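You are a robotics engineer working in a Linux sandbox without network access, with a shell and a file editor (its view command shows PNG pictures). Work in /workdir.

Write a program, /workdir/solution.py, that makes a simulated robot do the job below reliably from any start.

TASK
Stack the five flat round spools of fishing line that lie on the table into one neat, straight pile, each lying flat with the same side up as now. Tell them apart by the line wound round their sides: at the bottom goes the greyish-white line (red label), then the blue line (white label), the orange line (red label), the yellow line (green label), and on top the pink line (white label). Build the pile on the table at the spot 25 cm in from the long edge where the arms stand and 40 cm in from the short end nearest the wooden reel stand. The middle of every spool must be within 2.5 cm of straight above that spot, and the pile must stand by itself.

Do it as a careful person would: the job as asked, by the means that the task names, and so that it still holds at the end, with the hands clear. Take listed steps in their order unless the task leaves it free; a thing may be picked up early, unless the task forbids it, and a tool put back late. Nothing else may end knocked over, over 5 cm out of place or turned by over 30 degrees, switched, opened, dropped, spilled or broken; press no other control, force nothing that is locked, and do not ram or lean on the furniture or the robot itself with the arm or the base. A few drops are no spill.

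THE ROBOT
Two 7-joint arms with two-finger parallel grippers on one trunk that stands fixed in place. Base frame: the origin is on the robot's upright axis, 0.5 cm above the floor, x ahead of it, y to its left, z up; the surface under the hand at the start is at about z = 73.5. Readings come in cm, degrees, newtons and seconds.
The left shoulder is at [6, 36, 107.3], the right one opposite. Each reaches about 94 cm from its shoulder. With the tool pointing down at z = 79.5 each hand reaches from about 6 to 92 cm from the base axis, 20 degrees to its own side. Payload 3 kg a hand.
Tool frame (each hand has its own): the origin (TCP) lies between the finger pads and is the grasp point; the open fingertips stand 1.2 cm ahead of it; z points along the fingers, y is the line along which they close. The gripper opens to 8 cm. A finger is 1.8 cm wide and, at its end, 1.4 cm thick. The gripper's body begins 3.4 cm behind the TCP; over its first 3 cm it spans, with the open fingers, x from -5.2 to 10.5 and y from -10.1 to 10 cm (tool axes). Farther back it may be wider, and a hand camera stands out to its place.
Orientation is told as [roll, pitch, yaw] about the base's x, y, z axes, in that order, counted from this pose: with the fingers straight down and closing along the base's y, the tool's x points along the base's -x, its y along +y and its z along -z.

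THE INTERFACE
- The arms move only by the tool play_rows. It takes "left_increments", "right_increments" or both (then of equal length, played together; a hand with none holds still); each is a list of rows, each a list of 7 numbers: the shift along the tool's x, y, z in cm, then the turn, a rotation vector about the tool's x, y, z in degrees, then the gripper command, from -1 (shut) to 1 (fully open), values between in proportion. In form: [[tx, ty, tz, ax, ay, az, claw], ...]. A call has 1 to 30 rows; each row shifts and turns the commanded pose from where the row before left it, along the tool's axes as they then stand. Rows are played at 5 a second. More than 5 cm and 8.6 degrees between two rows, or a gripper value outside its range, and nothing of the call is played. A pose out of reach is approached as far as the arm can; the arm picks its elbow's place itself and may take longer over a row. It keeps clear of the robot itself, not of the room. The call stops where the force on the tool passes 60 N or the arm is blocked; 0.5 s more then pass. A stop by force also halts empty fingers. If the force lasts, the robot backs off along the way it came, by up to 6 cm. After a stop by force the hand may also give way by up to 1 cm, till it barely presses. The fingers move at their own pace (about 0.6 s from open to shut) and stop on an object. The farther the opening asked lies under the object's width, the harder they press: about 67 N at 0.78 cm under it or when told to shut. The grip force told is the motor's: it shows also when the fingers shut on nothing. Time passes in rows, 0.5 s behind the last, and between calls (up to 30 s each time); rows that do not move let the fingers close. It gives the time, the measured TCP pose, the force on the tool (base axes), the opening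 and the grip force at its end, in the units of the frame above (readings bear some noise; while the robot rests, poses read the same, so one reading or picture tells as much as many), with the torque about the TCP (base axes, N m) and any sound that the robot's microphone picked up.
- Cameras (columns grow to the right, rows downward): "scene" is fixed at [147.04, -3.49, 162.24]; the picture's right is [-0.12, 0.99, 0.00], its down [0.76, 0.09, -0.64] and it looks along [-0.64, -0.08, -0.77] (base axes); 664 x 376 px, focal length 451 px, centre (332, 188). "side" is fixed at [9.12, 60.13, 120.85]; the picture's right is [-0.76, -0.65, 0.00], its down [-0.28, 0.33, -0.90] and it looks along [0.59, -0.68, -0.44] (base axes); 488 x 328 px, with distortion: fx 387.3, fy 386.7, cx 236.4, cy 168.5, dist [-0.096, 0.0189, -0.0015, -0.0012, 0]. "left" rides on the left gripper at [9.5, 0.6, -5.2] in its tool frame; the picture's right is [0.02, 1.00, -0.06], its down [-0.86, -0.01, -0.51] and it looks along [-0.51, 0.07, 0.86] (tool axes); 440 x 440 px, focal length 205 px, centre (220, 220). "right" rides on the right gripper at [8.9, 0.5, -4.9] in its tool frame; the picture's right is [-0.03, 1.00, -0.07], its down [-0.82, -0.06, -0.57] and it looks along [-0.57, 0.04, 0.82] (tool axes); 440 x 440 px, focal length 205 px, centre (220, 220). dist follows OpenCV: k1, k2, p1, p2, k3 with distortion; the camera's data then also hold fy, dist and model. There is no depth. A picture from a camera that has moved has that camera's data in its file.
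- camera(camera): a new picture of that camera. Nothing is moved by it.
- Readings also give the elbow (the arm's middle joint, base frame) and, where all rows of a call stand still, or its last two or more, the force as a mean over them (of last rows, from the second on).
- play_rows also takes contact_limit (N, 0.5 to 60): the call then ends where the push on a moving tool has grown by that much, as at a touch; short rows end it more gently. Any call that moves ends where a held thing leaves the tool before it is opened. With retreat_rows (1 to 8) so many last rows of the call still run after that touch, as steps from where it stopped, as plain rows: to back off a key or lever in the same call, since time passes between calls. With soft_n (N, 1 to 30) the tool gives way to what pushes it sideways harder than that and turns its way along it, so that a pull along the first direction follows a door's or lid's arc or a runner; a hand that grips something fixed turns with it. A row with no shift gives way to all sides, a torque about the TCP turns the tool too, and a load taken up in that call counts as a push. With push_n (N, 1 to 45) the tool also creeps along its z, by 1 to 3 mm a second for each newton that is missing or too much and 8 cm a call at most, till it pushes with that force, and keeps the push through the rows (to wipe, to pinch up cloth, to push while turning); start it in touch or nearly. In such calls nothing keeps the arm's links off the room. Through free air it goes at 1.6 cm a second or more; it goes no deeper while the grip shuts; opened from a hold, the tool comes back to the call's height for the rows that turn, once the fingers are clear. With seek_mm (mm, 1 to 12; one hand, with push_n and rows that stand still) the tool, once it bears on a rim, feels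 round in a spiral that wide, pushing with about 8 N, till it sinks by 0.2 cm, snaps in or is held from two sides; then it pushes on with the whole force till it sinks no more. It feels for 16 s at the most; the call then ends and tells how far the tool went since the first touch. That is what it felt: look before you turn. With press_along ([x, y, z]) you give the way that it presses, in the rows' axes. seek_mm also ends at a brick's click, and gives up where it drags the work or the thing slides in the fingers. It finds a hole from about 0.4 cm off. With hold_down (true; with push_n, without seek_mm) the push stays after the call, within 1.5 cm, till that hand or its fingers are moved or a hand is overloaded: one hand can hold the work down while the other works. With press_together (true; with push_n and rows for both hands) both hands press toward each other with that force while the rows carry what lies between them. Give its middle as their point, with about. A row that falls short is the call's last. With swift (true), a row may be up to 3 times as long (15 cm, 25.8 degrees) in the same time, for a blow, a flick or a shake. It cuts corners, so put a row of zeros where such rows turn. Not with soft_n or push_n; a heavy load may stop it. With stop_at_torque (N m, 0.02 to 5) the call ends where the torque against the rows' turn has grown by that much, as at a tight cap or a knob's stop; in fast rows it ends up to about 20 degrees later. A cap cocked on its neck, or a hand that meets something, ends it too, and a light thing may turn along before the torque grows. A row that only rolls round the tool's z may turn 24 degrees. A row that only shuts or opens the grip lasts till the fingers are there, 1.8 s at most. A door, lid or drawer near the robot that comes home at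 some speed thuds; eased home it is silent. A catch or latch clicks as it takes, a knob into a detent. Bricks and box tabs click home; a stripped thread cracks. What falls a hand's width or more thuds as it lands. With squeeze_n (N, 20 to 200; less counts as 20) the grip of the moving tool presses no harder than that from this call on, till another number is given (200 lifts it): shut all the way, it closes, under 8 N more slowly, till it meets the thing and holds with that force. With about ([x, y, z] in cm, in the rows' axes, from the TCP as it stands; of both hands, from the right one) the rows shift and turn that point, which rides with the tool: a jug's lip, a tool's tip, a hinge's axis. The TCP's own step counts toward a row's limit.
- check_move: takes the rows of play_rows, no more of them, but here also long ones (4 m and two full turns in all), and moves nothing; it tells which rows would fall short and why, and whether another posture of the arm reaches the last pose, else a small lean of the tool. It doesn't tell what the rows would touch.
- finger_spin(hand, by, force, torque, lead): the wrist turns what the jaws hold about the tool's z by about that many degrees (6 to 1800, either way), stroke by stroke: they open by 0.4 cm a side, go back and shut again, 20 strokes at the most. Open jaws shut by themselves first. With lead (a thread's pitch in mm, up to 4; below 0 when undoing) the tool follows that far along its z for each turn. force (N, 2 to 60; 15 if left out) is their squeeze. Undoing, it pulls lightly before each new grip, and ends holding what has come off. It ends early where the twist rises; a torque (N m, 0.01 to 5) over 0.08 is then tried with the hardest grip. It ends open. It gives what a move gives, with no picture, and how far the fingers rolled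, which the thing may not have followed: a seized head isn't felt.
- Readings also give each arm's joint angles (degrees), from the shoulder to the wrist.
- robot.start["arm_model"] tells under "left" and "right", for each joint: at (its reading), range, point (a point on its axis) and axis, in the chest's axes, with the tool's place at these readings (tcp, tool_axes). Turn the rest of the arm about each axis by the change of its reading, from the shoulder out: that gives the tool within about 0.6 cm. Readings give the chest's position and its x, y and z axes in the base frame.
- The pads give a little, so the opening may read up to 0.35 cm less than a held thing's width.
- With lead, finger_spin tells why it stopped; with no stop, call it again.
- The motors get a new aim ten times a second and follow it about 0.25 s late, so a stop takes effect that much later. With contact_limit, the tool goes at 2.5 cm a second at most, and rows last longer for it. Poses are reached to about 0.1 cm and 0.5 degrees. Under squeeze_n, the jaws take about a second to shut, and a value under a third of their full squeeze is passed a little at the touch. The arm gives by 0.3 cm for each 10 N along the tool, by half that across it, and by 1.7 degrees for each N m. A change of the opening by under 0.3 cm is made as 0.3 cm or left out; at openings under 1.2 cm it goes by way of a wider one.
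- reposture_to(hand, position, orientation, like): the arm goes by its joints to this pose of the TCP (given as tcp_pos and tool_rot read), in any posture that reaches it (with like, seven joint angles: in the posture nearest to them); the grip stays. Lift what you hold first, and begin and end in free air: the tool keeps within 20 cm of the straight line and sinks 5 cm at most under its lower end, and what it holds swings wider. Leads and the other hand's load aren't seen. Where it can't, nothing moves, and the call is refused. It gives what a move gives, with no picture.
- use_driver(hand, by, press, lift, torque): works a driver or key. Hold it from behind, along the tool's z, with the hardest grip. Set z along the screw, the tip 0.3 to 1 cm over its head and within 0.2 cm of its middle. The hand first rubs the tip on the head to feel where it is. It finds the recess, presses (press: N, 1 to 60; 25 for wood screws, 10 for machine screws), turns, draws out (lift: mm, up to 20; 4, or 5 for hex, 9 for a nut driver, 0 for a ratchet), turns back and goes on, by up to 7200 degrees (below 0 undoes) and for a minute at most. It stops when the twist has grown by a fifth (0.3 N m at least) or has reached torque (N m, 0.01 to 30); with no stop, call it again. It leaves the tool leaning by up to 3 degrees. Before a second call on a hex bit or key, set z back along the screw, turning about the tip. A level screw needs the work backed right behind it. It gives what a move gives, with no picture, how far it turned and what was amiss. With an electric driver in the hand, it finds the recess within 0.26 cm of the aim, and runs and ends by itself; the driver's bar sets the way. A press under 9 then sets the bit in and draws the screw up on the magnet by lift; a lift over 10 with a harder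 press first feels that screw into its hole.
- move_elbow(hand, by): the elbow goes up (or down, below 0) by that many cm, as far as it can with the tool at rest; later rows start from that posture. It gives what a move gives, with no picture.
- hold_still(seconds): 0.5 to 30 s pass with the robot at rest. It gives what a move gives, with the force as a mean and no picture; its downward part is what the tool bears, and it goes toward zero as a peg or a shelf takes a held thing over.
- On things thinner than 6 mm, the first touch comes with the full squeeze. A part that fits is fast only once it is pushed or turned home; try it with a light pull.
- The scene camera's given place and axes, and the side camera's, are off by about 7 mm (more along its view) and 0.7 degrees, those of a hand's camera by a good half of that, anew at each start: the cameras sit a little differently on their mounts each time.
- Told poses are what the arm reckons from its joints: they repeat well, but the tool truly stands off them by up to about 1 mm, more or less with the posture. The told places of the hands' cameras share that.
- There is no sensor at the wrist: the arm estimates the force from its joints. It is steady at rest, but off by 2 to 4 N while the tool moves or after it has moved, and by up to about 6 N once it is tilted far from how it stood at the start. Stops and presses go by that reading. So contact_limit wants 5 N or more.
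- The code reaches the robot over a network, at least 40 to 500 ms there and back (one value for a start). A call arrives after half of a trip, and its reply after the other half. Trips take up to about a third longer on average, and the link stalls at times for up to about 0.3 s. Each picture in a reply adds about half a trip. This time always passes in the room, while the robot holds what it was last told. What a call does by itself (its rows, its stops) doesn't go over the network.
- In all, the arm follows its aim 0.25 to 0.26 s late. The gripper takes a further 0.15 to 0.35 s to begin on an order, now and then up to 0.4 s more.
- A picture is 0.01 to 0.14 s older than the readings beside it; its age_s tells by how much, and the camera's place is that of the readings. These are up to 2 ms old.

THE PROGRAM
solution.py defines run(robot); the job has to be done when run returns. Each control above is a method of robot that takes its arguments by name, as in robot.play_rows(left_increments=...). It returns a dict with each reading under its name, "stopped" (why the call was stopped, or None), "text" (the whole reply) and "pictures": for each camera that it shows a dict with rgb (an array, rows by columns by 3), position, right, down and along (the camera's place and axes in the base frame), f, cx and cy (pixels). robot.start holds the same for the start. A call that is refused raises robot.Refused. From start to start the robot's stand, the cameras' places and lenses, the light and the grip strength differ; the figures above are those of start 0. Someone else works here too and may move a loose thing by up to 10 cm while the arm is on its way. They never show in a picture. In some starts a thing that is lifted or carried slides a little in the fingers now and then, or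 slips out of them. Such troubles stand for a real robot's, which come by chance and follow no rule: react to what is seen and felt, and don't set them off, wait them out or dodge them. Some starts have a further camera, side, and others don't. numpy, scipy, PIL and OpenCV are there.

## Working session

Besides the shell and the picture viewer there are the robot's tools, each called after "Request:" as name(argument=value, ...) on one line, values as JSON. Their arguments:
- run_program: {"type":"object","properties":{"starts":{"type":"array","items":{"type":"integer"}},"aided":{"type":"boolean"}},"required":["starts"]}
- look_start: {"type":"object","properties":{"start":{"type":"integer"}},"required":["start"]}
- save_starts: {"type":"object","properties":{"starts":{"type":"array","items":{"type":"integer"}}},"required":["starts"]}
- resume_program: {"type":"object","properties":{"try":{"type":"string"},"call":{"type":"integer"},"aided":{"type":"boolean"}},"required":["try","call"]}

Start 0 reads:
t: 0.0
left_tcp_pos: [58.77, 18.61, 103.6]
left_tool_rot: [0.0, 0.0, 0.0]
left_force: [0.0, 0.0, 0.0]
left_ft_torque: [0.0, 0.0, 0.0]
left_opening: 8.0
left_grip_force: 0.1
left_joint angles: [12.1, 3.4, 6.2, 119.7, -0.4, 56.9, 18.6]
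left_elbow: [15.58, 33.0, 138.4]
right_tcp_pos: [54.24, -16.75, 98.03]
right_tool_rot: [-0.1, 0.1, 0.1]
right_force: [0.0, 0.0, 0.0]
right_ft_torque: [0.0, 0.0, 0.0]
right_opening: 8.0
right_grip_force: 0.1
right_joint angles: [17.0, 1.9, 4.8, 130.6, -0.3, 47.6, 21.9]
right_elbow: [14.71, -32.59, 138.61]
chest position: [-0.01, -0.01, 107.28]
chest axes: [[1.0, 0.0001, 0.0], [-0.0001, 1.0, 0.0], [0.0, 0.0, 1.0]]
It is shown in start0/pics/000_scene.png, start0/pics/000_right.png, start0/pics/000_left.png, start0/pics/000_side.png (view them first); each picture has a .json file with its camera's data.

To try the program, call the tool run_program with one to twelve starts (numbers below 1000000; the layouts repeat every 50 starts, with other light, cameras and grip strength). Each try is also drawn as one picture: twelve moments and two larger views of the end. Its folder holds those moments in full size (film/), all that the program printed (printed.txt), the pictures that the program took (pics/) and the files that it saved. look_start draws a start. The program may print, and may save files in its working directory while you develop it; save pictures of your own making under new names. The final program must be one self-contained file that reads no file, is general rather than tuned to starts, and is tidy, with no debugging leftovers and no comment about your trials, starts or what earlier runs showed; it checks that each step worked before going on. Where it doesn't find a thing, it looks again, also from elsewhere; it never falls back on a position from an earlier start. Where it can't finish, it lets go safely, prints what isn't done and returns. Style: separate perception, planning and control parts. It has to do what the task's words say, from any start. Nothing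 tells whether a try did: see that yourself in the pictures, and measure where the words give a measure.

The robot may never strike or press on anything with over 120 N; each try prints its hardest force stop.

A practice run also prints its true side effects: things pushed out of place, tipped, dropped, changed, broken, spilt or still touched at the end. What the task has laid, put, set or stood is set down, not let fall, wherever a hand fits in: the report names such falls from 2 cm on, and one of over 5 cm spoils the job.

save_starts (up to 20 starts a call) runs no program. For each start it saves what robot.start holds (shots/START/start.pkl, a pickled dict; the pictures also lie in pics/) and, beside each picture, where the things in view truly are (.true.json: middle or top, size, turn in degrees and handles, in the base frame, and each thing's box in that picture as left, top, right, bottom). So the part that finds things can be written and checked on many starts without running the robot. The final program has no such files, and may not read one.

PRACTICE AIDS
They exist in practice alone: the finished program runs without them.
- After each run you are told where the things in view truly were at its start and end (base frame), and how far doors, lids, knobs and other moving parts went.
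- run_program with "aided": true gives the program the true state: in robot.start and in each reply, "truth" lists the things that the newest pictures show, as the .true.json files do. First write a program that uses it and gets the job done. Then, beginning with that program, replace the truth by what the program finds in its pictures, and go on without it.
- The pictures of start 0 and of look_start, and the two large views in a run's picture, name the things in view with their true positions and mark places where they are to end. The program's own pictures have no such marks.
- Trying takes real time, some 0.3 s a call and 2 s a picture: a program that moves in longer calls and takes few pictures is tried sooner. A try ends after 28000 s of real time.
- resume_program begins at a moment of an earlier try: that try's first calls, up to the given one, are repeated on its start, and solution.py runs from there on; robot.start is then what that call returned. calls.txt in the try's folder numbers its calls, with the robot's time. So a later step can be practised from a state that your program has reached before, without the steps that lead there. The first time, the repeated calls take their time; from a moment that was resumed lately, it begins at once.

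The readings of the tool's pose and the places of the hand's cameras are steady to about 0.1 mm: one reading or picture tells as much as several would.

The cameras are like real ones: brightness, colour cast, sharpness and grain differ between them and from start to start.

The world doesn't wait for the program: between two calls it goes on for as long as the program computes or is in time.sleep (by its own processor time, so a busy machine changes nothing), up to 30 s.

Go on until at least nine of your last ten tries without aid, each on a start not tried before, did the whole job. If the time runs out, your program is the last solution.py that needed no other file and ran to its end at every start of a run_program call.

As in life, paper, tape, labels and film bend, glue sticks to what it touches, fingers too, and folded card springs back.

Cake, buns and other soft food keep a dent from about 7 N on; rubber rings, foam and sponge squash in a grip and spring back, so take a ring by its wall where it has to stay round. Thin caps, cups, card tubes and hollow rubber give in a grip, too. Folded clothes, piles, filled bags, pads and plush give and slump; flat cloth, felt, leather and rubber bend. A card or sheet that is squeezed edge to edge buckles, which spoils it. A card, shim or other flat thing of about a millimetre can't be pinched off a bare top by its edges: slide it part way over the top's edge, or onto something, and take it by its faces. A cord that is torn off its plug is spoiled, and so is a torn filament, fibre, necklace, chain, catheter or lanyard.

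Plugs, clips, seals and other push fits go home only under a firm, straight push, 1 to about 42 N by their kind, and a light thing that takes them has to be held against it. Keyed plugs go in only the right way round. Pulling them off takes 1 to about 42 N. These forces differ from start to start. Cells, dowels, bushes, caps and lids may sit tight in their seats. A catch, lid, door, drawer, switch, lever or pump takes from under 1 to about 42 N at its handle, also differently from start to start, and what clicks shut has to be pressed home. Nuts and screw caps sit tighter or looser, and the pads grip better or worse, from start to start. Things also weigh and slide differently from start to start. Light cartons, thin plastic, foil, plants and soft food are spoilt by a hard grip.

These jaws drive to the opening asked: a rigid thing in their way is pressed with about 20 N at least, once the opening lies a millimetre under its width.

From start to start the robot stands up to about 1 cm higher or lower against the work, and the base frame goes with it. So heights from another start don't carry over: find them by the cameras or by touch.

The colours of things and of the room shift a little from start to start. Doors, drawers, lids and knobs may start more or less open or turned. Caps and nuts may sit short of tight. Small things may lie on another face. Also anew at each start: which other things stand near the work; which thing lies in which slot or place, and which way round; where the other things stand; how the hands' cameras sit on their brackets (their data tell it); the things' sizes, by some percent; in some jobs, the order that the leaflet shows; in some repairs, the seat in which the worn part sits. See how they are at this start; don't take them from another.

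```bash
cd /workdir; ls -laR . | head -50; cat start0/pics/*.json; nproc; python3 -c "import cv2, scipy, numpy; print(cv2.__version__, scipy.__version__, numpy.__version__)"
```

```text
.:
total 16
drwxr-xr-x  4 agent agent 4096 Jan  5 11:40 .
drwxr-xr-x 22 root  root  4096 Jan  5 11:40 ..
drwxr-xr-x  2 agent agent 4096 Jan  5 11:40 pics
drwxr-xr-x  3 agent agent 4096 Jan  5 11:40 start0

./pics:
total 8
drwxr-xr-x 2 agent agent 4096 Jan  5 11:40 .
drwxr-xr-x 4 agent agent 4096 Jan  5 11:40 ..

./start0:
total 12
drwxr-xr-x 3 agent agent 4096 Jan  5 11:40 .
drwxr-xr-x 4 agent agent 4096 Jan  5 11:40 ..
drwxr-xr-x 2 agent agent 4096 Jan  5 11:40 pics

./start0/pics:
total 1156
drwxr-xr-x 2 agent agent   4096 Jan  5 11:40 .
drwxr-xr-x 3 agent agent   4096 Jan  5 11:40 ..
-rw-r--r-- 1 agent agent    195 Jan  1  1970 000_left.json
-rw-r--r-- 1 agent agent 276473 Jan  1  1970 000_left.png
-rw-r--r-- 1 agent agent    196 Jan  1  1970 000_right.json
-rw-r--r-- 1 agent agent 283969 Jan  1  1970 000_right.png
-rw-r--r-- 1 agent agent    196 Jan  1  1970 000_scene.json
-rw-r--r-- 1 agent agent 363766 Jan  1  1970 000_scene.png
-rw-r--r-- 1 agent agent    275 Jan  1  1970 000_side.json
-rw-r--r-- 1 agent agent 225820 Jan  1  1970 000_side.png
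{"position": [49.42, 18.97, 108.68], "right": [-0.0234, 0.9977, 0.063], "down": [0.8598, -0.012, 0.5105], "along": [0.5102, 0.0661, -0.8576], "f": 205.2, "cx": 220.0, "cy": 220.0, "age_s": 0.048}{"position": [45.36, -16.3, 102.91], "right": [0.0301, 0.9974, 0.0659], "down": [0.8202, -0.0623, 0.5687], "along": [0.5714, 0.0369, -0.8199], "f": 204.7, "cx": 220.0, "cy": 220.0, "age_s": 0.032}{"position": [147.04, -3.49, 162.24], "right": [-0.1216, 0.9926, 0.0], "down": [0.7617, 0.0934, -0.6412], "along": [-0.6364, -0.078, -0.7674], "f": 451.2, "cx": 332.0, "cy": 188.0, "age_s": 0.102}{"position": [9.12, 60.13, 120.85], "right": [-0.7577, -0.6526, 0.0], "down": [-0.2849, 0.3308, -0.8996], "along": [0.5871, -0.6816, -0.4366], "f": 387.3, "cx": 236.4, "cy": 168.5, "fy": 386.7, "dist": [-0.096, 0.0189, -0.0015, -0.0012, 0], "model": "radial", "age_s": 0.125}2
4.12.0 1.16.1 2.3.5
```

View /workdir/start0/pics/000_scene.png

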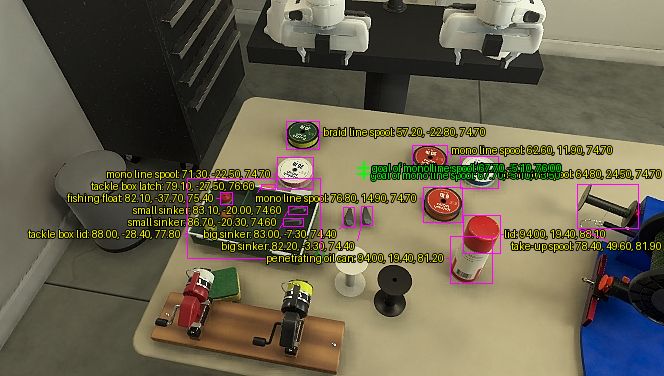

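View /workdir/start0/pics/000_right.png

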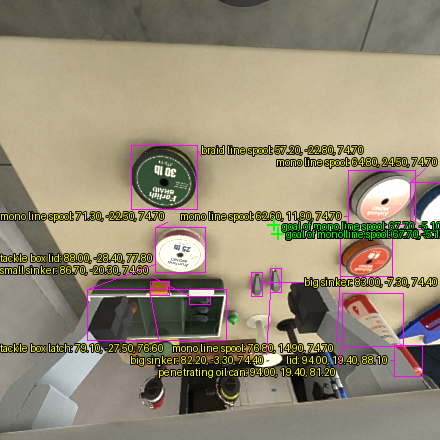

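View /workdir/start0/pics/000_left.png

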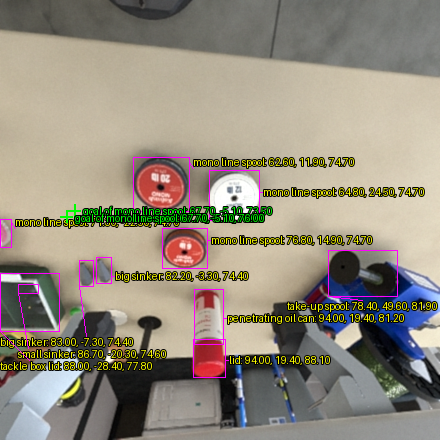

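View /workdir/start0/pics/000_side.png

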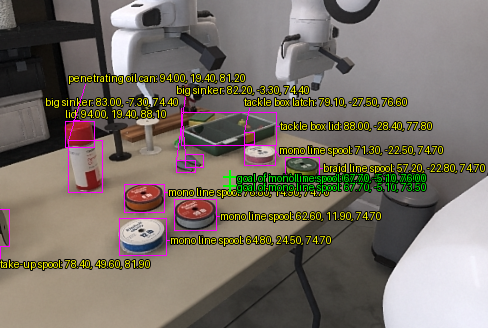

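Request:
save_starts(starts=[0,1,2,3,4,5,6,7,8,9,10,11,12,13,14,15,16,17,18,19])

```text
shots/0: start.pkl, pics/000_scene.true.json, pics/000_right.true.json, pics/000_left.true.json, pics/000_side.true.json
shots/1: start.pkl, pics/000_scene.true.json, pics/000_right.true.json, pics/000_left.true.json, pics/000_side.true.json
shots/2: start.pkl, pics/000_scene.true.json, pics/000_right.true.json, pics/000_left.true.json, pics/000_side.true.json
shots/3: start.pkl, pics/000_scene.true.json, pics/000_right.true.json, pics/000_left.true.json, pics/000_side.true.json
shots/4: start.pkl, pics/000_scene.true.json, pics/000_right.true.json, pics/000_left.true.json, pics/000_side.true.json
shots/5: start.pkl, pics/000_scene.true.json, pics/000_right.true.json, pics/000_left.true.json, pics/000_side.true.json
shots/6: start.pkl, pics/000_scene.true.json, pics/000_right.true.json, pics/000_left.true.json, pics/000_side.true.json
shots/7: start.pkl, pics/000_scene.true.json, pics/000_right.true.json, pics/000_left.true.json, pics/000_side.true.json
shots/8: start.pkl, pics/000_scene.true.json, pics/000_right.true.json, pics/000_left.true.json, pics/000_side.true.json
shots/9: start.pkl, pics/000_scene.true.json, pics/000_right.true.json, pics/000_left.true.json, pics/000_side.true.json
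shots/10: start.pkl, pics/000_scene.true.json, pics/000_right.true.json, pics/000_left.true.json, pics/000_side.true.json
shots/11: start.pkl, pics/000_scene.true.json, pics/000_right.true.json, pics/000_left.true.json, pics/000_side.true.json
shots/12: start.pkl, pics/000_scene.true.json, pics/000_right.true.json, pics/000_left.true.json, pics/000_side.true.json
shots/13: start.pkl, pics/000_scene.true.json, pics/000_right.true.json, pics/000_left.true.json, pics/000_side.true.json
shots/14: start.pkl, pics/000_scene.true.json, pics/000_right.true.json, pics/000_left.true.json, pics/000_side.true.json
shots/15: start.pkl, pics/000_scene.true.json, pics/000_right.true.json, pics/000_left.true.json, pics/000_side.true.json
shots/16: start.pkl, pics/000_scene.true.json, pics/000_right.true.json, pics/000_left.true.json, pics/000_side.true.json
shots/17: start.pkl, pics/000_scene.true.json, pics/000_right.true.json, pics/000_left.true.json, pics/000_side.true.json
shots/18: start.pkl, pics/000_scene.true.json, pics/000_right.true.json, pics/000_left.true.json, pics/000_side.true.json
shots/19: start.pkl, pics/000_scene.true.json, pics/000_right.true.json, pics/000_left.true.json, pics/000_side.true.json
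```

```bash
cd /workdir; ls shots/0 shots/0/pics; cat shots/0/pics/000_scene.true.json; echo; python3 -c "
import pickle
s=pickle.load(open('shots/0/start.pkl','rb'))
for k,v in s.items():
    if k=='pictures':
        for c,p in v.items(): print(c,{a:(b.shape if a=='rgb' else b) for a,b in p.items()})
    else: print(k,':',v)
"
```

```text
shots/0:
pics
start.pkl

shots/0/pics:
000_left.json
000_left.png
000_left.true.json
000_right.json
000_right.png
000_right.true.json
000_scene.json
000_scene.png
000_scene.true.json
000_side.json
000_side.png
000_side.true.json
{"time_s": 0.0, "things": [{"name": "mono line spool", "centre": [62.6, 11.9, 74.7], "size": [9.0, 9.0, 2.4], "yaw": -97.0, "tilt": 0, "foot_top_z": [73.5, 75.9], "box": [412, 145, 447, 176]}, {"name": "right table end", "top": [82.6, -7.9, 73.5], "size": [68.0, 72.0], "yaw": -93.0}, {"name": "mono line spool", "centre": [64.8, 24.5, 74.7], "size": [9.0, 9.0, 2.4], "yaw": -87.0, "tilt": 0, "foot_top_z": [73.5, 75.9], "box": [460, 156, 498, 188]}, {"name": "mono line spool", "centre": [76.8, 14.9, 74.7], "size": [9.0, 9.0, 2.4], "yaw": -99.0, "tilt": 0, "foot_top_z": [73.5, 75.9], "box": [423, 187, 462, 222]}, {"name": "braid line spool", "centre": [57.2, -22.8, 74.7], "size": [9.0, 9.0, 2.4], "yaw": -105.0, "tilt": 0, "foot_top_z": [73.5, 75.9], "box": [286, 121, 319, 149]}, {"name": "mono line spool", "centre": [71.3, -22.5, 74.7], "size": [9.0, 9.0, 2.4], "yaw": -109.0, "tilt": 0, "foot_top_z": [73.5, 75.9], "box": [277, 157, 313, 189]}, {"name": "tackle box latch", "centre": [79.1, -27.5, 76.6], "handles": [[78.8, -27.5, 75.4]], "moves": "turns", "axis": [0.11, 0.99, 0.0], "pivot": [79.5, -27.6, 77.7], "now": -0.0, "shut_open": [0.0, 80.0], "box": [261, 184, 275, 189]}, {"name": "small sinker", "centre":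 [83.1, -20.0, 74.6], "size": [1.6, 4.8, 2.0], "yaw": 0.0, "tilt": 34, "foot_top_z": [72.9, 76.3], "box": [288, 206, 307, 214]}, {"name": "lid", "centre": [94.0, 19.4, 88.1], "size": [6.3, 6.3, 4.3], "yaw": -51.0, "tilt": 0, "foot_top_z": [85.9, 90.2], "box": [463, 215, 500, 253]}, {"name": "big sinker", "centre": [83.0, -7.3, 74.4], "size": [2.1, 6.5, 2.4], "yaw": -95.0, "tilt": 31, "foot_top_z": [72.3, 76.5], "box": [343, 207, 354, 227]}, {"name": "big sinker", "centre": [82.2, -3.3, 74.4], "size": [2.1, 6.5, 2.4], "yaw": -89.0, "tilt": 31, "foot_top_z": [72.3, 76.5], "box": [361, 206, 372, 225]}, {"name": "small sinker", "centre": [86.7, -20.3, 74.6], "size": [1.6, 4.8, 2.0], "yaw": -7.0, "tilt": 34, "foot_top_z": [72.9, 76.3], "box": [283, 218, 303, 226]}, {"name": "tackle box lid", "centre": [88.0, -28.4, 77.8], "handles": [[79.7, -19.3, 77.7]], "moves": "turns", "axis": [0.11, 0.99, 0.0], "pivot": [96.4, -29.5, 77.7], "now": -0.0, "shut_open": [0.0, 115.0], "box": [187, 178, 320, 258]}, {"name": "fishing float", "centre": [82.1, -37.7, 75.4], "size": [2.9, 2.9, 3.1], "yaw": -96.0, "tilt": 0, "foot_top_z": [73.9, 77.0], "box": [220, 192, 232, 204]}, {"name": "penetrating oil can", "centre": [94.0, 19.4, 81.2], "size": [6.3, 6.3, 15.4], "yaw": -51.0, "tilt": 0, "foot_top_z": [73.5, 88.9], "box": [450, 236, 492, 283]}, {"name": "take-up spool", "centre": [78.4, 49.6, 81.9], "size": [6.7, 6.7, 9.7], "yaw": -23.0, "tilt": 90, "foot_top_z": [78.5, 85.3], "box": [577, 184, 638, 228]}]}
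stopped : None
text : t: 0.0
left_tcp_pos: [58.77, 18.61, 103.6]
left_tool_rot: [0.0, 0.0, 0.0]
left_force: [0.0, 0.0, 0.0]
left_ft_torque: [0.0, 0.0, 0.0]
left_opening: 8.0
left_grip_force: 0.1
left_joint angles: [12.1, 3.4, 6.2, 119.7, -0.4, 56.9, 18.6]
left_elbow: [15.58, 33.0, 138.4]
right_tcp_pos: [54.24, -16.75, 98.03]
right_tool_rot: [-0.1, 0.1, 0.1]
right_force: [0.0, 0.0, 0.0]
right_ft_torque: [0.0, 0.0, 0.0]
right_opening: 8.0
right_grip_force: 0.1
right_joint angles: [17.0, 1.9, 4.8, 130.6, -0.3, 47.6, 21.9]
right_elbow: [14.71, -32.59, 138.61]
chest position: [-0.01, -0.01, 107.28]
chest axes: [[1.0, 0.0001, 0.0], [-0.0001, 1.0, 0.0], [0.0, 0.0, 1.0]]
t : 0.0
left_tcp_pos : [58.77, 18.61, 103.6]
left_tool_rot : [0.0, 0.0, 0.0]
left_force : [0.0, 0.0, 0.0]
left_ft_torque : [0.0, 0.0, 0.0]
left_opening : 8.0
left_grip_force : 0.1
left_joint angles : [12.1, 3.4, 6.2, 119.7, -0.4, 56.9, 18.6]
left_elbow : [15.58, 33.0, 138.4]
right_tcp_pos : [54.24, -16.75, 98.03]
right_tool_rot : [-0.1, 0.1, 0.1]
right_force : [0.0, 0.0, 0.0]
right_ft_torque : [0.0, 0.0, 0.0]
right_opening : 8.0
right_grip_force : 0.1
right_joint angles : [17.0, 1.9, 4.8, 130.6, -0.3, 47.6, 21.9]
right_elbow : [14.71, -32.59, 138.61]
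chest position : [-0.01, -0.01, 107.28]
chest axes : [[1.0, 0.0001, 0.0], [-0.0001, 1.0, 0.0], [0.0, 0.0, 1.0]]
scene {'position': array([147.04,  -3.49, 162.24]), 'right': array([-0.1216,  0.9926,  0.    ]), 'down': array([ 0.7617,  0.0934, -0.6412]), 'along': array([-0.6364, -0.078 , -0.7674]), 'f': 451.2, 'cx': 332.0, 'cy': 188.0, 'age_s': 0.102, 'rgb': (376, 664, 3)}
right {'position': array([ 45.36, -16.3 , 102.91]), 'right': array([0.0301, 0.9974, 0.0659]), 'down': array([ 0.8202, -0.0623,  0.5687]), 'along': array([ 0.5714,  0.0369, -0.8199]), 'f': 204.7, 'cx': 220.0, 'cy': 220.0, 'age_s': 0.032, 'rgb': (440, 440, 3)}
left {'position': array([ 49.42,  18.97, 108.68]), 'right': array([-0.0234,  0.9977,  0.063 ]), 'down': array([ 0.8598, -0.012 ,  0.5105]), 'along': array([ 0.5102,  0.0661, -0.8576]), 'f': 205.2, 'cx': 220.0, 'cy': 220.0, 'age_s': 0.048, 'rgb': (440, 440, 3)}
side {'position': array([  9.12,  60.13, 120.85]), 'right': array([-0.7577, -0.6526,  0.    ]), 'down': array([-0.2849,  0.3308, -0.8996]), 'along': array([ 0.5871, -0.6816, -0.4366]), 'f': 387.3, 'cx': 236.4, 'cy': 168.5, 'fy': 386.7, 'dist': array([-0.096 ,  0.0189, -0.0015, -0.0012,  0.    ]), 'model': 'radial', 'age_s': 0.125, 'rgb': (328, 488, 3)}
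arm_model : {'left': {'at': [12.09, 3.39, 6.24, 119.73, -0.43, 56.89, 18.57], 'range': [[-164.0, 164.0], [-99.0, 99.0], [-164.0, 164.0], [6.0, 174.0], [-164.0, 164.0], [-33.0, 179.0], [-209.0, 119.0]], 'point': [[6.0, 36.0, 0.0], [6.0, 36.0, 0.0], [7.83, 35.61, 31.54], [15.64, 33.02, 31.06], [50.43, 21.4, 17.0], [50.43, 21.4, 17.0], [58.77, 18.6, 6.3]], 'axis': [[0.0, 0.0, -1.0], [0.2094, 0.9778, 0.0], [-0.0578, 0.0124, -0.9983], [0.3143, 0.9493, -0.0064], [-0.7941, 0.2667, 0.5461], [0.3182, 0.948, -0.0001], [-0.0001, 0.0002, 1.0]], 'slides': [False, False, False, False, False, False, False], 'tcp': [58.77, 18.6, -3.7], 'tool_axes': [[-1.0, -0.0003, -0.0001], [-0.0003, 1.0, -0.0002], [0.0001, -0.0002, -1.0]]}, 'right': {'at': [17.0, 1.89, 4.78, 130.63, -0.25, 47.56, 21.85], 'range': [[-164.0, 164.0], [-99.0, 99.0], [-164.0, 164.0], [6.0, 174.0], [-164.0, 164.0], [-33.0, 179.0], [-209.0, 119.0]], 'point': [[6.0, -36.0, 0.0], [6.0, -36.0, 0.0], [6.99, -35.7, 31.58], [14.65, -32.64, 31.31], [46.09, -20.01, 11.45], [46.09, -20.01, 11.45], [54.25, -16.74, 0.74]], 'axis': [[0.0, 0.0, 1.0], [-0.2924, 0.9563, 0.0], [0.0315, 0.0096, 0.9995], [-0.371, 0.9286, 0.0027], [0.6839, 0.2752, -0.6757], [-0.3738, 0.9275, -0.0005], [-0.001, -0.0009, -1.0]], 'slides': [False, False, False, False, False, False, False], 'tcp': [54.24, -16.75, -9.26], 'tool_axes': [[-1.0, -0.0017, 0.001], [-0.0017, 1.0, -0.0009], [-0.001, -0.0009, -1.0]]}}
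```

Request:
save_starts(starts=[20,21,22,23,24,25,26,27,28,29,30,31,32,33,34,35,36,37,38,39])

```text
shots/20: start.pkl, pics/000_scene.true.json, pics/000_right.true.json, pics/000_left.true.json, pics/000_side.true.json
shots/21: start.pkl, pics/000_scene.true.json, pics/000_right.true.json, pics/000_left.true.json, pics/000_side.true.json
shots/22: start.pkl, pics/000_scene.true.json, pics/000_right.true.json, pics/000_left.true.json, pics/000_side.true.json
shots/23: start.pkl, pics/000_scene.true.json, pics/000_right.true.json, pics/000_left.true.json, pics/000_side.true.json
shots/24: start.pkl, pics/000_scene.true.json, pics/000_right.true.json, pics/000_left.true.json, pics/000_side.true.json
shots/25: start.pkl, pics/000_scene.true.json, pics/000_right.true.json, pics/000_left.true.json, pics/000_side.true.json
shots/26: start.pkl, pics/000_scene.true.json, pics/000_right.true.json, pics/000_left.true.json, pics/000_side.true.json
shots/27: start.pkl, pics/000_scene.true.json, pics/000_right.true.json, pics/000_left.true.json, pics/000_side.true.json
shots/28: start.pkl, pics/000_scene.true.json, pics/000_right.true.json, pics/000_left.true.json, pics/000_side.true.json
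shots/29: start.pkl, pics/000_scene.true.json, pics/000_right.true.json, pics/000_left.true.json, pics/000_side.true.json
shots/30: start.pkl, pics/000_scene.true.json, pics/000_right.true.json, pics/000_left.true.json, pics/000_side.true.json
shots/31: start.pkl, pics/000_scene.true.json, pics/000_right.true.json, pics/000_left.true.json, pics/000_side.true.json
shots/32: start.pkl, pics/000_scene.true.json, pics/000_right.true.json, pics/000_left.true.json, pics/000_side.true.json
shots/33: start.pkl, pics/000_scene.true.json, pics/000_right.true.json, pics/000_left.true.json, pics/000_side.true.json
shots/34: start.pkl, pics/000_scene.true.json, pics/000_right.true.json, pics/000_left.true.json, pics/000_side.true.json
shots/35: start.pkl, pics/000_scene.true.json, pics/000_right.true.json, pics/000_left.true.json, pics/000_side.true.json
shots/36: start.pkl, pics/000_scene.true.json, pics/000_right.true.json, pics/000_left.true.json, pics/000_side.true.json
shots/37: start.pkl, pics/000_scene.true.json, pics/000_right.true.json, pics/000_left.true.json, pics/000_side.true.json
shots/38: start.pkl, pics/000_scene.true.json, pics/000_right.true.json, pics/000_left.true.json, pics/000_side.true.json
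shots/39: start.pkl, pics/000_scene.true.json, pics/000_right.true.json, pics/000_left.true.json, pics/000_side.true.json
```

Request:
save_starts(starts=[40,41,42,43,44,45,46,47,48,49,50,51,52,53,54,55,56,57,58,59])

```text
shots/40: start.pkl, pics/000_scene.true.json, pics/000_right.true.json, pics/000_left.true.json, pics/000_side.true.json
shots/41: start.pkl, pics/000_scene.true.json, pics/000_right.true.json, pics/000_left.true.json, pics/000_side.true.json
shots/42: start.pkl, pics/000_scene.true.json, pics/000_right.true.json, pics/000_left.true.json, pics/000_side.true.json
shots/43: start.pkl, pics/000_scene.true.json, pics/000_right.true.json, pics/000_left.true.json, pics/000_side.true.json
shots/44: start.pkl, pics/000_scene.true.json, pics/000_right.true.json, pics/000_left.true.json, pics/000_side.true.json
shots/45: start.pkl, pics/000_scene.true.json, pics/000_right.true.json, pics/000_left.true.json, pics/000_side.true.json
shots/46: start.pkl, pics/000_scene.true.json, pics/000_right.true.json, pics/000_left.true.json, pics/000_side.true.json
shots/47: start.pkl, pics/000_scene.true.json, pics/000_right.true.json, pics/000_left.true.json, pics/000_side.true.json
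shots/48: start.pkl, pics/000_scene.true.json, pics/000_right.true.json, pics/000_left.true.json, pics/000_side.true.json
shots/49: start.pkl, pics/000_scene.true.json, pics/000_right.true.json, pics/000_left.true.json, pics/000_side.true.json
shots/50: start.pkl, pics/000_scene.true.json, pics/000_right.true.json, pics/000_left.true.json, pics/000_side.true.json
shots/51: start.pkl, pics/000_scene.true.json, pics/000_right.true.json, pics/000_left.true.json, pics/000_side.true.json
shots/52: start.pkl, pics/000_scene.true.json, pics/000_right.true.json, pics/000_left.true.json, pics/000_side.true.json
shots/53: start.pkl, pics/000_scene.true.json, pics/000_right.true.json, pics/000_left.true.json, pics/000_side.true.json
shots/54: start.pkl, pics/000_scene.true.json, pics/000_right.true.json, pics/000_left.true.json, pics/000_side.true.json
shots/55: start.pkl, pics/000_scene.true.json, pics/000_right.true.json, pics/000_left.true.json, pics/000_side.true.json
shots/56: start.pkl, pics/000_scene.true.json, pics/000_right.true.json, pics/000_left.true.json, pics/000_side.true.json
shots/57: start.pkl, pics/000_scene.true.json, pics/000_right.true.json, pics/000_left.true.json, pics/000_side.true.json
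shots/58: start.pkl, pics/000_scene.true.json, pics/000_right.true.json, pics/000_left.true.json, pics/000_side.true.json
shots/59: start.pkl, pics/000_scene.true.json, pics/000_right.true.json, pics/000_left.true.json, pics/000_side.true.json
```

```bash
cd /workdir; cat > summ.py <<'E'
import json,glob,pickle,numpy as np
for s in range(60):
    th={}
    for f in glob.glob(f'shots/{s}/pics/*.true.json'):
        for t in json.load(open(f))['things']:
            th[(t['name'],tuple(t.get('centre',t.get('top'))))]=t
    st=pickle.load(open(f'shots/{s}/start.pkl','rb'))
    sp=[t for t in th.values() if 'line spool' in t['name']]
    tb=[t for t in th.values() if 'top' in t]
    print(s,list(st['pictures']),[(t['name'],t['top'],t['size'],t['yaw']) for t in tb])
    print('   ',[(t['name'][0],t['centre'][:2]) for t in sp],set(tuple(t['size']) for t in sp))
E
python3 summ.py
python3 - <<'E'
from PIL import Image
for k in range(2):
    W=Image.new('RGB',(664*3,376*4))
    for i in range(12):
        W.paste(Image.open(f'/workdir/shots/{k*12+i}/pics/000_scene.png'),((i%3)*664,(i//3)*376))
    W.save(f'/workdir/pics/m{k}.png')
E
```

```text
0 ['scene', 'right', 'left', 'side'] [('right table end', [82.6, -7.9, 73.5], [68.0, 72.0], -93.0)]
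    [('m', [62.6, 11.9]), ('m', [64.8, 24.5]), ('m', [76.8, 14.9]), ('b', [57.2, -22.8]), ('m', [71.3, -22.5])] {(9.0, 9.0, 2.4)}
1 ['scene', 'right', 'left', 'side'] [('right table end', [76.4, -0.4, 73.5], [68.0, 72.0], -91.0)]
    [('m', [55.4, 17.7]), ('m', [55.7, 30.3]), ('m', [69.9, 21.3]), ('b', [51.3, -15.7]), ('m', [67.1, -15.2])] {(9.0, 9.0, 2.4)}
2 ['scene', 'right', 'left', 'side'] [('right table end', [84.7, 2.8, 74.4], [68.0, 72.0], -87.0)]
    [('m', [65.0, 19.3]), ('m', [63.3, 31.6]), ('m', [74.4, 24.5]), ('b', [60.8, -15.0]), ('m', [75.7, -12.9])] {(9.0, 9.0, 2.4)}
3 ['scene', 'right', 'left', 'side'] [('right table end', [79.7, -13.6, 74.1], [68.0, 72.0], -94.0)]
    [('m', [60.6, 4.4]), ('m', [60.5, 18.7]), ('m', [72.7, 9.6]), ('b', [53.5, -27.1]), ('m', [69.3, -28.0])] {(9.0, 9.0, 2.4)}
4 ['scene', 'right', 'left', 'side'] [('right table end', [78.9, 4.9, 73.1], [68.0, 72.0], -86.0)]
    [('m', [58.7, 21.2]), ('m', [55.7, 35.0]), ('m', [70.3, 26.6]), ('b', [55.7, -13.2]), ('m', [69.1, -11.2])] {(9.0, 9.0, 2.4)}
5 ['scene', 'right', 'left', 'side'] [('right table end', [84.3, -10.0, 74.3], [68.0, 72.0], -92.0)]
    [('m', [65.9, 9.6]), ('m', [64.6, 21.2]), ('m', [76.3, 11.6]), ('b', [58.9, -24.7]), ('m', [72.9, -26.6])] {(9.0, 9.0, 2.4)}
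6 ['scene', 'right', 'left', 'side'] [('right table end', [74.9, -7.7, 74.0], [68.0, 72.0], -93.0)]
    [('m', [55.5, 12.1]), ('m', [56.4, 23.0]), ('m', [68.4, 13.9]), ('b', [49.6, -23.2]), ('m', [62.7, -23.2])] {(9.0, 9.0, 2.4)}
7 ['scene', 'right', 'left', 'side'] [('right table end', [81.1, -0.8, 74.5], [68.0, 72.0], -85.0)]
    [('m', [58.7, 14.1]), ('m', [58.0, 29.5]), ('m', [72.0, 20.3]), ('b', [58.4, -20.3]), ('m', [73.9, -17.3])] {(9.0, 9.0, 2.4)}
8 ['scene', 'right', 'left', 'side'] [('right table end', [79.8, 3.4, 74.0], [68.0, 72.0], -83.0)]
    [('m', [57.3, 18.7]), ('m', [56.7, 32.8]), ('m', [68.1, 23.8]), ('b', [58.7, -15.7]), ('m', [72.6, -13.7])] {(9.0, 9.0, 2.4)}
9 ['scene', 'right', 'left', 'side'] [('right table end', [82.5, -12.3, 73.8], [68.0, 72.0], -93.0)]
    [('m', [63.5, 5.7]), ('m', [63.3, 19.3]), ('m', [74.9, 9.3]), ('b', [57.3, -25.8]), ('m', [70.6, -27.6])] {(9.0, 9.0, 2.4)}
10 ['scene', 'right', 'left', 'side'] [('right table end', [84.7, 4.2, 74.8], [68.0, 72.0], -87.0)]
    [('m', [63.4, 20.6]), ('m', [62.3, 35.2]), ('m', [76.0, 26.4]), ('b', [60.8, -12.4]), ('m', [76.7, -13.0])] {(9.0, 9.0, 2.4)}
11 ['scene', 'right', 'left', 'side'] [('right table end', [80.1, -10.4, 73.2], [68.0, 72.0], -95.0)]
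    [('m', [62.5, 9.2]), ('m', [62.5, 21.3]), ('m', [74.3, 11.5]), ('b', [55.6, -24.5]), ('m', [69.7, -25.7])] {(9.0, 9.0, 2.4)}
12 ['scene', 'right', 'left', 'side'] [('right table end', [75.5, 5.4, 74.0], [68.0, 72.0], -83.0)]
    [('m', [54.4, 20.1]), ('m', [51.2, 33.1]), ('m', [65.8, 26.0]), ('b', [53.1, -13.2]), ('m', [66.7, -11.1])] {(9.0, 9.0, 2.4)}
13 ['scene', 'right', 'left', 'side'] [('right table end', [81.3, -13.9, 74.4], [68.0, 72.0], -95.0)]
    [('m', [63.7, 5.8]), ('m', [63.6, 19.5]), ('m', [74.4, 9.4]), ('b', [54.8, -28.4]), ('m', [68.8, -28.2])] {(9.0, 9.0, 2.4)}
14 ['scene', 'right', 'left', 'side'] [('right table end', [76.0, -0.6, 73.9], [68.0, 72.0], -89.0)]
    [('m', [57.0, 17.3]), ('m', [54.6, 30.0]), ('m', [66.6, 22.3]), ('b', [51.7, -18.1]), ('m', [66.5, -17.8])] {(9.0, 9.0, 2.4)}
15 ['scene', 'right', 'left', 'side'] [('right table end', [78.9, -9.6, 73.2], [68.0, 72.0], -92.0)]
    [('m', [58.3, 9.0]), ('m', [59.0, 20.7]), ('m', [72.0, 12.1]), ('b', [55.2, -24.6]), ('m', [68.9, -24.6])] {(9.0, 9.0, 2.4)}
16 ['scene', 'right', 'left', 'side'] [('right table end', [75.6, 0.1, 74.5], [68.0, 72.0], -90.0)]
    [('m', [56.0, 17.0]), ('m', [55.7, 31.9]), ('m', [67.0, 22.4]), ('b', [51.0, -16.4]), ('m', [66.3, -16.0])] {(9.0, 9.0, 2.4)}
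17 ['scene', 'right', 'left', 'side'] [('right table end', [78.7, -1.3, 73.8], [68.0, 72.0], -87.0)]
    [('m', [57.1, 14.6]), ('m', [57.3, 27.9]), ('m', [70.3, 20.8]), ('b', [54.2, -18.8]), ('m', [69.9, -16.5])] {(9.0, 9.0, 2.4)}
18 ['scene', 'right', 'left', 'side'] [('right table end', [75.4, -12.9, 73.7], [68.0, 72.0], -95.0)]
    [('m', [58.1, 5.7]), ('m', [59.4, 18.9]), ('m', [69.1, 9.1]), ('b', [48.7, -26.9]), ('m', [64.1, -29.1])] {(9.0, 9.0, 2.4)}
19 ['scene', 'right', 'left', 'side'] [('right table end', [83.8, 2.6, 74.7], [68.0, 72.0], -87.0)]
    [('m', [62.2, 18.7]), ('m', [63.2, 32.1]), ('m', [73.9, 23.5]), ('b', [60.8, -13.9]), ('m', [75.8, -14.4])] {(9.0, 9.0, 2.4)}
20 ['scene', 'right', 'left', 'side'] [('right table end', [83.0, 6.5, 74.9], [68.0, 72.0], -83.0)]
    [('m', [61.5, 22.0]), ('m', [59.1, 33.7]), ('m', [72.9, 28.6]), ('b', [62.0, -12.8]), ('m', [73.8, -11.3])] {(9.0, 9.0, 2.4)}
21 ['scene', 'right', 'left', 'side'] [('right table end', [76.6, -11.1, 74.8], [68.0, 72.0], -93.0)]
    [('m', [57.6, 9.2]), ('m', [59.9, 20.7]), ('m', [68.5, 11.4]), ('b', [52.6, -25.8]), ('m', [66.3, -26.2])] {(9.0, 9.0, 2.4)}
22 ['scene', 'right', 'left', 'side'] [('right table end', [78.7, -7.7, 74.0], [68.0, 72.0], -95.0)]
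    [('m', [60.8, 10.7]), ('m', [62.2, 24.8]), ('m', [72.5, 15.9]), ('b', [52.8, -21.5]), ('m', [66.7, -21.4])] {(9.0, 9.0, 2.4)}
23 ['scene', 'right', 'left', 'side'] [('right table end', [80.1, -11.5, 74.9], [68.0, 72.0], -92.0)]
    [('m', [60.5, 7.9]), ('m', [60.8, 20.3]), ('m', [72.5, 12.2]), ('b', [55.0, -26.3]), ('m', [69.6, -27.9])] {(9.0, 9.0, 2.4)}
24 ['scene', 'right', 'left', 'side'] [('right table end', [76.9, -7.7, 73.7], [68.0, 72.0], -89.0)]
    [('m', [56.7, 10.6]), ('m', [56.7, 24.1]), ('m', [67.4, 13.9]), ('b', [52.5, -23.5]), ('m', [68.3, -24.6])] {(9.0, 9.0, 2.4)}
25 ['scene', 'right', 'left', 'side'] [('right table end', [77.6, 9.0, 74.2], [68.0, 72.0], -84.0)]
    [('m', [56.1, 23.7]), ('m', [54.6, 36.4]), ('m', [66.2, 29.7]), ('b', [55.5, -10.2]), ('m', [70.2, -7.6])] {(9.0, 9.0, 2.4)}
26 ['scene', 'right', 'left', 'side'] [('right table end', [80.7, 4.2, 74.0], [68.0, 72.0], -85.0)]
    [('m', [59.6, 21.6]), ('m', [57.1, 32.7]), ('m', [72.2, 25.0]), ('b', [57.9, -13.0]), ('m', [71.4, -13.5])] {(9.0, 9.0, 2.4)}
27 ['scene', 'right', 'left', 'side'] [('right table end', [81.8, -17.7, 74.5], [68.0, 72.0], -97.0)]
    [('m', [64.9, 2.8]), ('m', [65.5, 16.1]), ('m', [76.8, 5.8]), ('b', [56.9, -29.6]), ('m', [70.0, -33.3])] {(9.0, 9.0, 2.4)}
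28 ['scene', 'right', 'left', 'side'] [('right table end', [82.6, -11.9, 74.8], [68.0, 72.0], -94.0)]
    [('m', [64.4, 7.3]), ('m', [66.0, 20.9]), ('m', [75.6, 11.9]), ('b', [56.3, -26.1]), ('m', [71.9, -28.2])] {(9.0, 9.0, 2.4)}
29 ['scene', 'right', 'left', 'side'] [('right table end', [83.0, -1.3, 74.3], [68.0, 72.0], -88.0)]
    [('m', [61.4, 15.6]), ('m', [61.8, 30.0]), ('m', [72.7, 19.9]), ('b', [60.2, -17.0]), ('m', [73.0, -18.0])] {(9.0, 9.0, 2.4)}
30 ['scene', 'right', 'left', 'side'] [('right table end', [81.4, -5.4, 73.6], [68.0, 72.0], -90.0)]
    [('m', [60.9, 12.9]), ('m', [63.0, 25.4]), ('m', [73.0, 17.8]), ('b', [55.9, -20.9]), ('m', [70.2, -21.8])] {(9.0, 9.0, 2.4)}
31 ['scene', 'right', 'left', 'side'] [('right table end', [77.9, -15.1, 74.0], [68.0, 72.0], -97.0)]
    [('m', [58.9, 5.4]), ('m', [60.3, 17.5]), ('m', [72.5, 9.1]), ('b', [53.0, -29.0]), ('m', [65.1, -30.3])] {(9.0, 9.0, 2.4)}
32 ['scene', 'right', 'left', 'side'] [('right table end', [77.4, -4.3, 74.0], [68.0, 72.0], -92.0)]
    [('m', [58.1, 15.1]), ('m', [59.7, 27.8]), ('m', [69.5, 17.7]), ('b', [53.6, -18.8]), ('m', [66.1, -20.7])] {(9.0, 9.0, 2.4)}
33 ['scene', 'right', 'left', 'side'] [('right table end', [79.9, -2.5, 74.8], [68.0, 72.0], -90.0)]
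    [('m', [59.3, 15.4]), ('m', [58.9, 28.7]), ('m', [73.2, 20.3]), ('b', [56.6, -17.3]), ('m', [71.3, -18.1])] {(9.0, 9.0, 2.4)}
34 ['scene', 'right', 'left', 'side'] [('right table end', [83.7, -3.0, 74.4], [68.0, 72.0], -90.0)]
    [('m', [63.1, 14.3]), ('m', [63.2, 29.0]), ('m', [75.0, 18.3]), ('b', [59.6, -20.4]), ('m', [73.1, -19.4])] {(9.0, 9.0, 2.4)}
35 ['scene', 'right', 'left', 'side'] [('right table end', [81.3, -0.7, 74.9], [68.0, 72.0], -88.0)]
    [('m', [61.1, 17.5]), ('m', [61.5, 29.7]), ('m', [73.7, 21.7]), ('b', [57.4, -16.1]), ('m', [70.9, -17.2])] {(9.0, 9.0, 2.4)}
36 ['scene', 'right', 'left', 'side'] [('right table end', [76.6, -7.1, 74.7], [68.0, 72.0], -89.0)]
    [('m', [55.4, 9.6]), ('m', [57.0, 24.0]), ('m', [68.3, 15.7]), ('b', [53.5, -24.4]), ('m', [66.4, -22.8])] {(9.0, 9.0, 2.4)}
37 ['scene', 'right', 'left', 'side'] [('right table end', [77.1, 8.5, 74.4], [68.0, 72.0], -84.0)]
    [('m', [54.5, 25.4]), ('m', [55.1, 37.0]), ('m', [66.2, 29.1]), ('b', [55.6, -10.8]), ('m', [68.8, -9.4])] {(9.0, 9.0, 2.4)}
38 ['scene', 'right', 'left', 'side'] [('right table end', [82.5, 2.2, 74.3], [68.0, 72.0], -86.0)]
    [('m', [61.6, 18.2]), ('m', [59.2, 32.7]), ('m', [72.5, 22.2]), ('b', [60.3, -15.8]), ('m', [73.2, -14.3])] {(9.0, 9.0, 2.4)}
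39 ['scene', 'right', 'left', 'side'] [('right table end', [82.4, -18.1, 73.9], [68.0, 72.0], -97.0)]
    [('m', [64.4, 2.9]), ('m', [66.7, 14.9]), ('m', [78.3, 4.1]), ('b', [55.5, -31.5]), ('m', [69.4, -33.5])] {(9.0, 9.0, 2.4)}
40 ['scene', 'right', 'left', 'side'] [('right table end', [83.8, -12.1, 74.8], [68.0, 72.0], -94.0)]
    [('m', [65.6, 6.5]), ('m', [65.2, 21.4]), ('m', [78.3, 10.1]), ('b', [59.3, -25.7]), ('m', [72.6, -28.5])] {(9.0, 9.0, 2.4)}
41 ['scene', 'right', 'left', 'side'] [('right table end', [83.7, -2.8, 73.9], [68.0, 72.0], -88.0)]
    [('m', [63.4, 15.4]), ('m', [63.3, 26.7]), ('m', [73.5, 19.1]), ('b', [59.9, -18.5]), ('m', [75.5, -19.0])] {(9.0, 9.0, 2.4)}
42 ['scene', 'right', 'left', 'side'] [('right table end', [80.7, -7.4, 74.8], [68.0, 72.0], -91.0)]
    [('m', [60.9, 10.5]), ('m', [60.9, 24.9]), ('m', [74.1, 13.7]), ('b', [55.4, -22.6]), ('m', [71.6, -23.5])] {(9.0, 9.0, 2.4)}
43 ['scene', 'right', 'left', 'side'] [('right table end', [75.2, -16.4, 73.9], [68.0, 72.0], -97.0)]
    [('m', [58.1, 4.8]), ('m', [59.1, 15.5]), ('m', [69.9, 5.5]), ('b', [48.4, -29.8]), ('m', [64.2, -30.4])] {(9.0, 9.0, 2.4)}
44 ['scene', 'right', 'left', 'side'] [('right table end', [78.9, -5.0, 73.1], [68.0, 72.0], -93.0)]
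    [('m', [59.5, 14.6]), ('m', [61.6, 26.2]), ('m', [73.5, 17.3]), ('b', [54.5, -18.4]), ('m', [67.8, -21.5])] {(9.0, 9.0, 2.4)}
45 ['scene', 'right', 'left', 'side'] [('right table end', [81.3, -0.5, 73.7], [68.0, 72.0], -89.0)]
    [('m', [60.9, 18.5]), ('m', [61.4, 30.3]), ('m', [73.9, 20.5]), ('b', [56.7, -17.3]), ('m', [70.2, -17.1])] {(9.0, 9.0, 2.4)}
46 ['scene', 'right', 'left', 'side'] [('right table end', [83.6, -2.0, 74.5], [68.0, 72.0], -90.0)]
    [('m', [63.8, 17.0]), ('m', [64.3, 28.1]), ('m', [76.7, 19.7]), ('b', [59.9, -19.5]), ('m', [72.6, -17.7])] {(9.0, 9.0, 2.4)}
47 ['scene', 'right', 'left', 'side'] [('right table end', [82.1, 1.6, 73.9], [68.0, 72.0], -87.0)]
    [('m', [62.4, 17.8]), ('m', [61.4, 31.9]), ('m', [71.7, 23.7]), ('b', [59.2, -14.7]), ('m', [73.3, -14.6])] {(9.0, 9.0, 2.4)}
48 ['scene', 'right', 'left', 'side'] [('right table end', [81.1, -1.4, 74.5], [68.0, 72.0], -88.0)]
    [('m', [61.5, 16.3]), ('m', [61.0, 28.7]), ('m', [72.8, 19.5]), ('b', [56.1, -18.0]), ('m', [71.7, -16.6])] {(9.0, 9.0, 2.4)}
49 ['scene', 'right', 'left', 'side'] [('right table end', [80.6, -0.7, 74.4], [68.0, 72.0], -87.0)]
    [('m', [59.8, 15.1]), ('m', [59.4, 28.3]), ('m', [71.4, 20.2]), ('b', [57.4, -16.4]), ('m', [70.2, -17.8])] {(9.0, 9.0, 2.4)}
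50 ['scene', 'right', 'left', 'side'] [('right table end', [82.6, -7.9, 73.5], [68.0, 72.0], -93.0)]
    [('m', [62.6, 11.9]), ('m', [64.8, 24.5]), ('m', [76.8, 14.9]), ('b', [57.2, -22.8]), ('m', [71.3, -22.5])] {(9.0, 9.0, 2.4)}
51 ['scene', 'right', 'left', 'side'] [('right table end', [76.4, -0.4, 73.5], [68.0, 72.0], -91.0)]
    [('m', [55.4, 17.7]), ('m', [55.7, 30.3]), ('m', [69.9, 21.3]), ('b', [51.3, -15.7]), ('m', [67.1, -15.3])] {(9.0, 9.0, 2.4)}
52 ['scene', 'right', 'left', 'side'] [('right table end', [84.7, 2.8, 74.4], [68.0, 72.0], -87.0)]
    [('m', [65.0, 19.3]), ('m', [63.3, 31.6]), ('m', [74.4, 24.5]), ('b', [60.8, -15.0]), ('m', [75.7, -12.9])] {(9.0, 9.0, 2.4)}
53 ['scene', 'right', 'left', 'side'] [('right table end', [79.7, -13.6, 74.1], [68.0, 72.0], -94.0)]
    [('m', [60.6, 4.4]), ('m', [60.5, 18.7]), ('m', [72.7, 9.6]), ('b', [53.5, -27.1]), ('m', [69.3, -28.0])] {(9.0, 9.0, 2.4)}
54 ['scene', 'right', 'left', 'side'] [('right table end', [78.9, 4.9, 73.1], [68.0, 72.0], -86.0)]
    [('m', [58.7, 21.2]), ('m', [55.7, 35.0]), ('m', [70.3, 26.6]), ('b', [55.7, -13.2]), ('m', [69.1, -11.2])] {(9.0, 9.0, 2.4)}
55 ['scene', 'right', 'left', 'side'] [('right table end', [84.3, -10.0, 74.3], [68.0, 72.0], -92.0)]
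    [('m', [65.9, 9.6]), ('m', [64.6, 21.1]), ('m', [76.3, 11.6]), ('b', [58.9, -24.7]), ('m', [72.9, -26.7])] {(9.0, 9.0, 2.4)}
56 ['scene', 'right', 'left', 'side'] [('right table end', [74.9, -7.7, 74.0], [68.0, 72.0], -93.0)]
    [('m', [55.5, 12.1]), ('m', [56.4, 23.0]), ('m', [68.4, 13.9]), ('b', [49.6, -23.2]), ('m', [62.7, -23.2])] {(9.0, 9.0, 2.4)}
57 ['scene', 'right', 'left', 'side'] [('right table end', [81.1, -0.8, 74.5], [68.0, 72.0], -85.0)]
    [('m', [58.7, 14.1]), ('m', [58.0, 29.5]), ('m', [72.0, 20.3]), ('b', [58.4, -20.3]), ('m', [73.9, -17.3])] {(9.0, 9.0, 2.4)}
58 ['scene', 'right', 'left', 'side'] [('right table end', [79.8, 3.4, 74.0], [68.0, 72.0], -83.0)]
    [('m', [57.3, 18.7]), ('m', [56.7, 32.8]), ('m', [68.1, 23.8]), ('b', [58.7, -15.7]), ('m', [72.6, -13.7])] {(9.0, 9.0, 2.4)}
59 ['scene', 'right', 'left', 'side'] [('right table end', [82.5, -12.3, 73.8], [68.0, 72.0], -93.0)]
    [('m', [63.5, 5.7]), ('m', [63.3, 19.3]), ('m', [74.9, 9.3]), ('b', [57.3, -25.8]), ('m', [70.6, -27.6])] {(9.0, 9.0, 2.4)}
```

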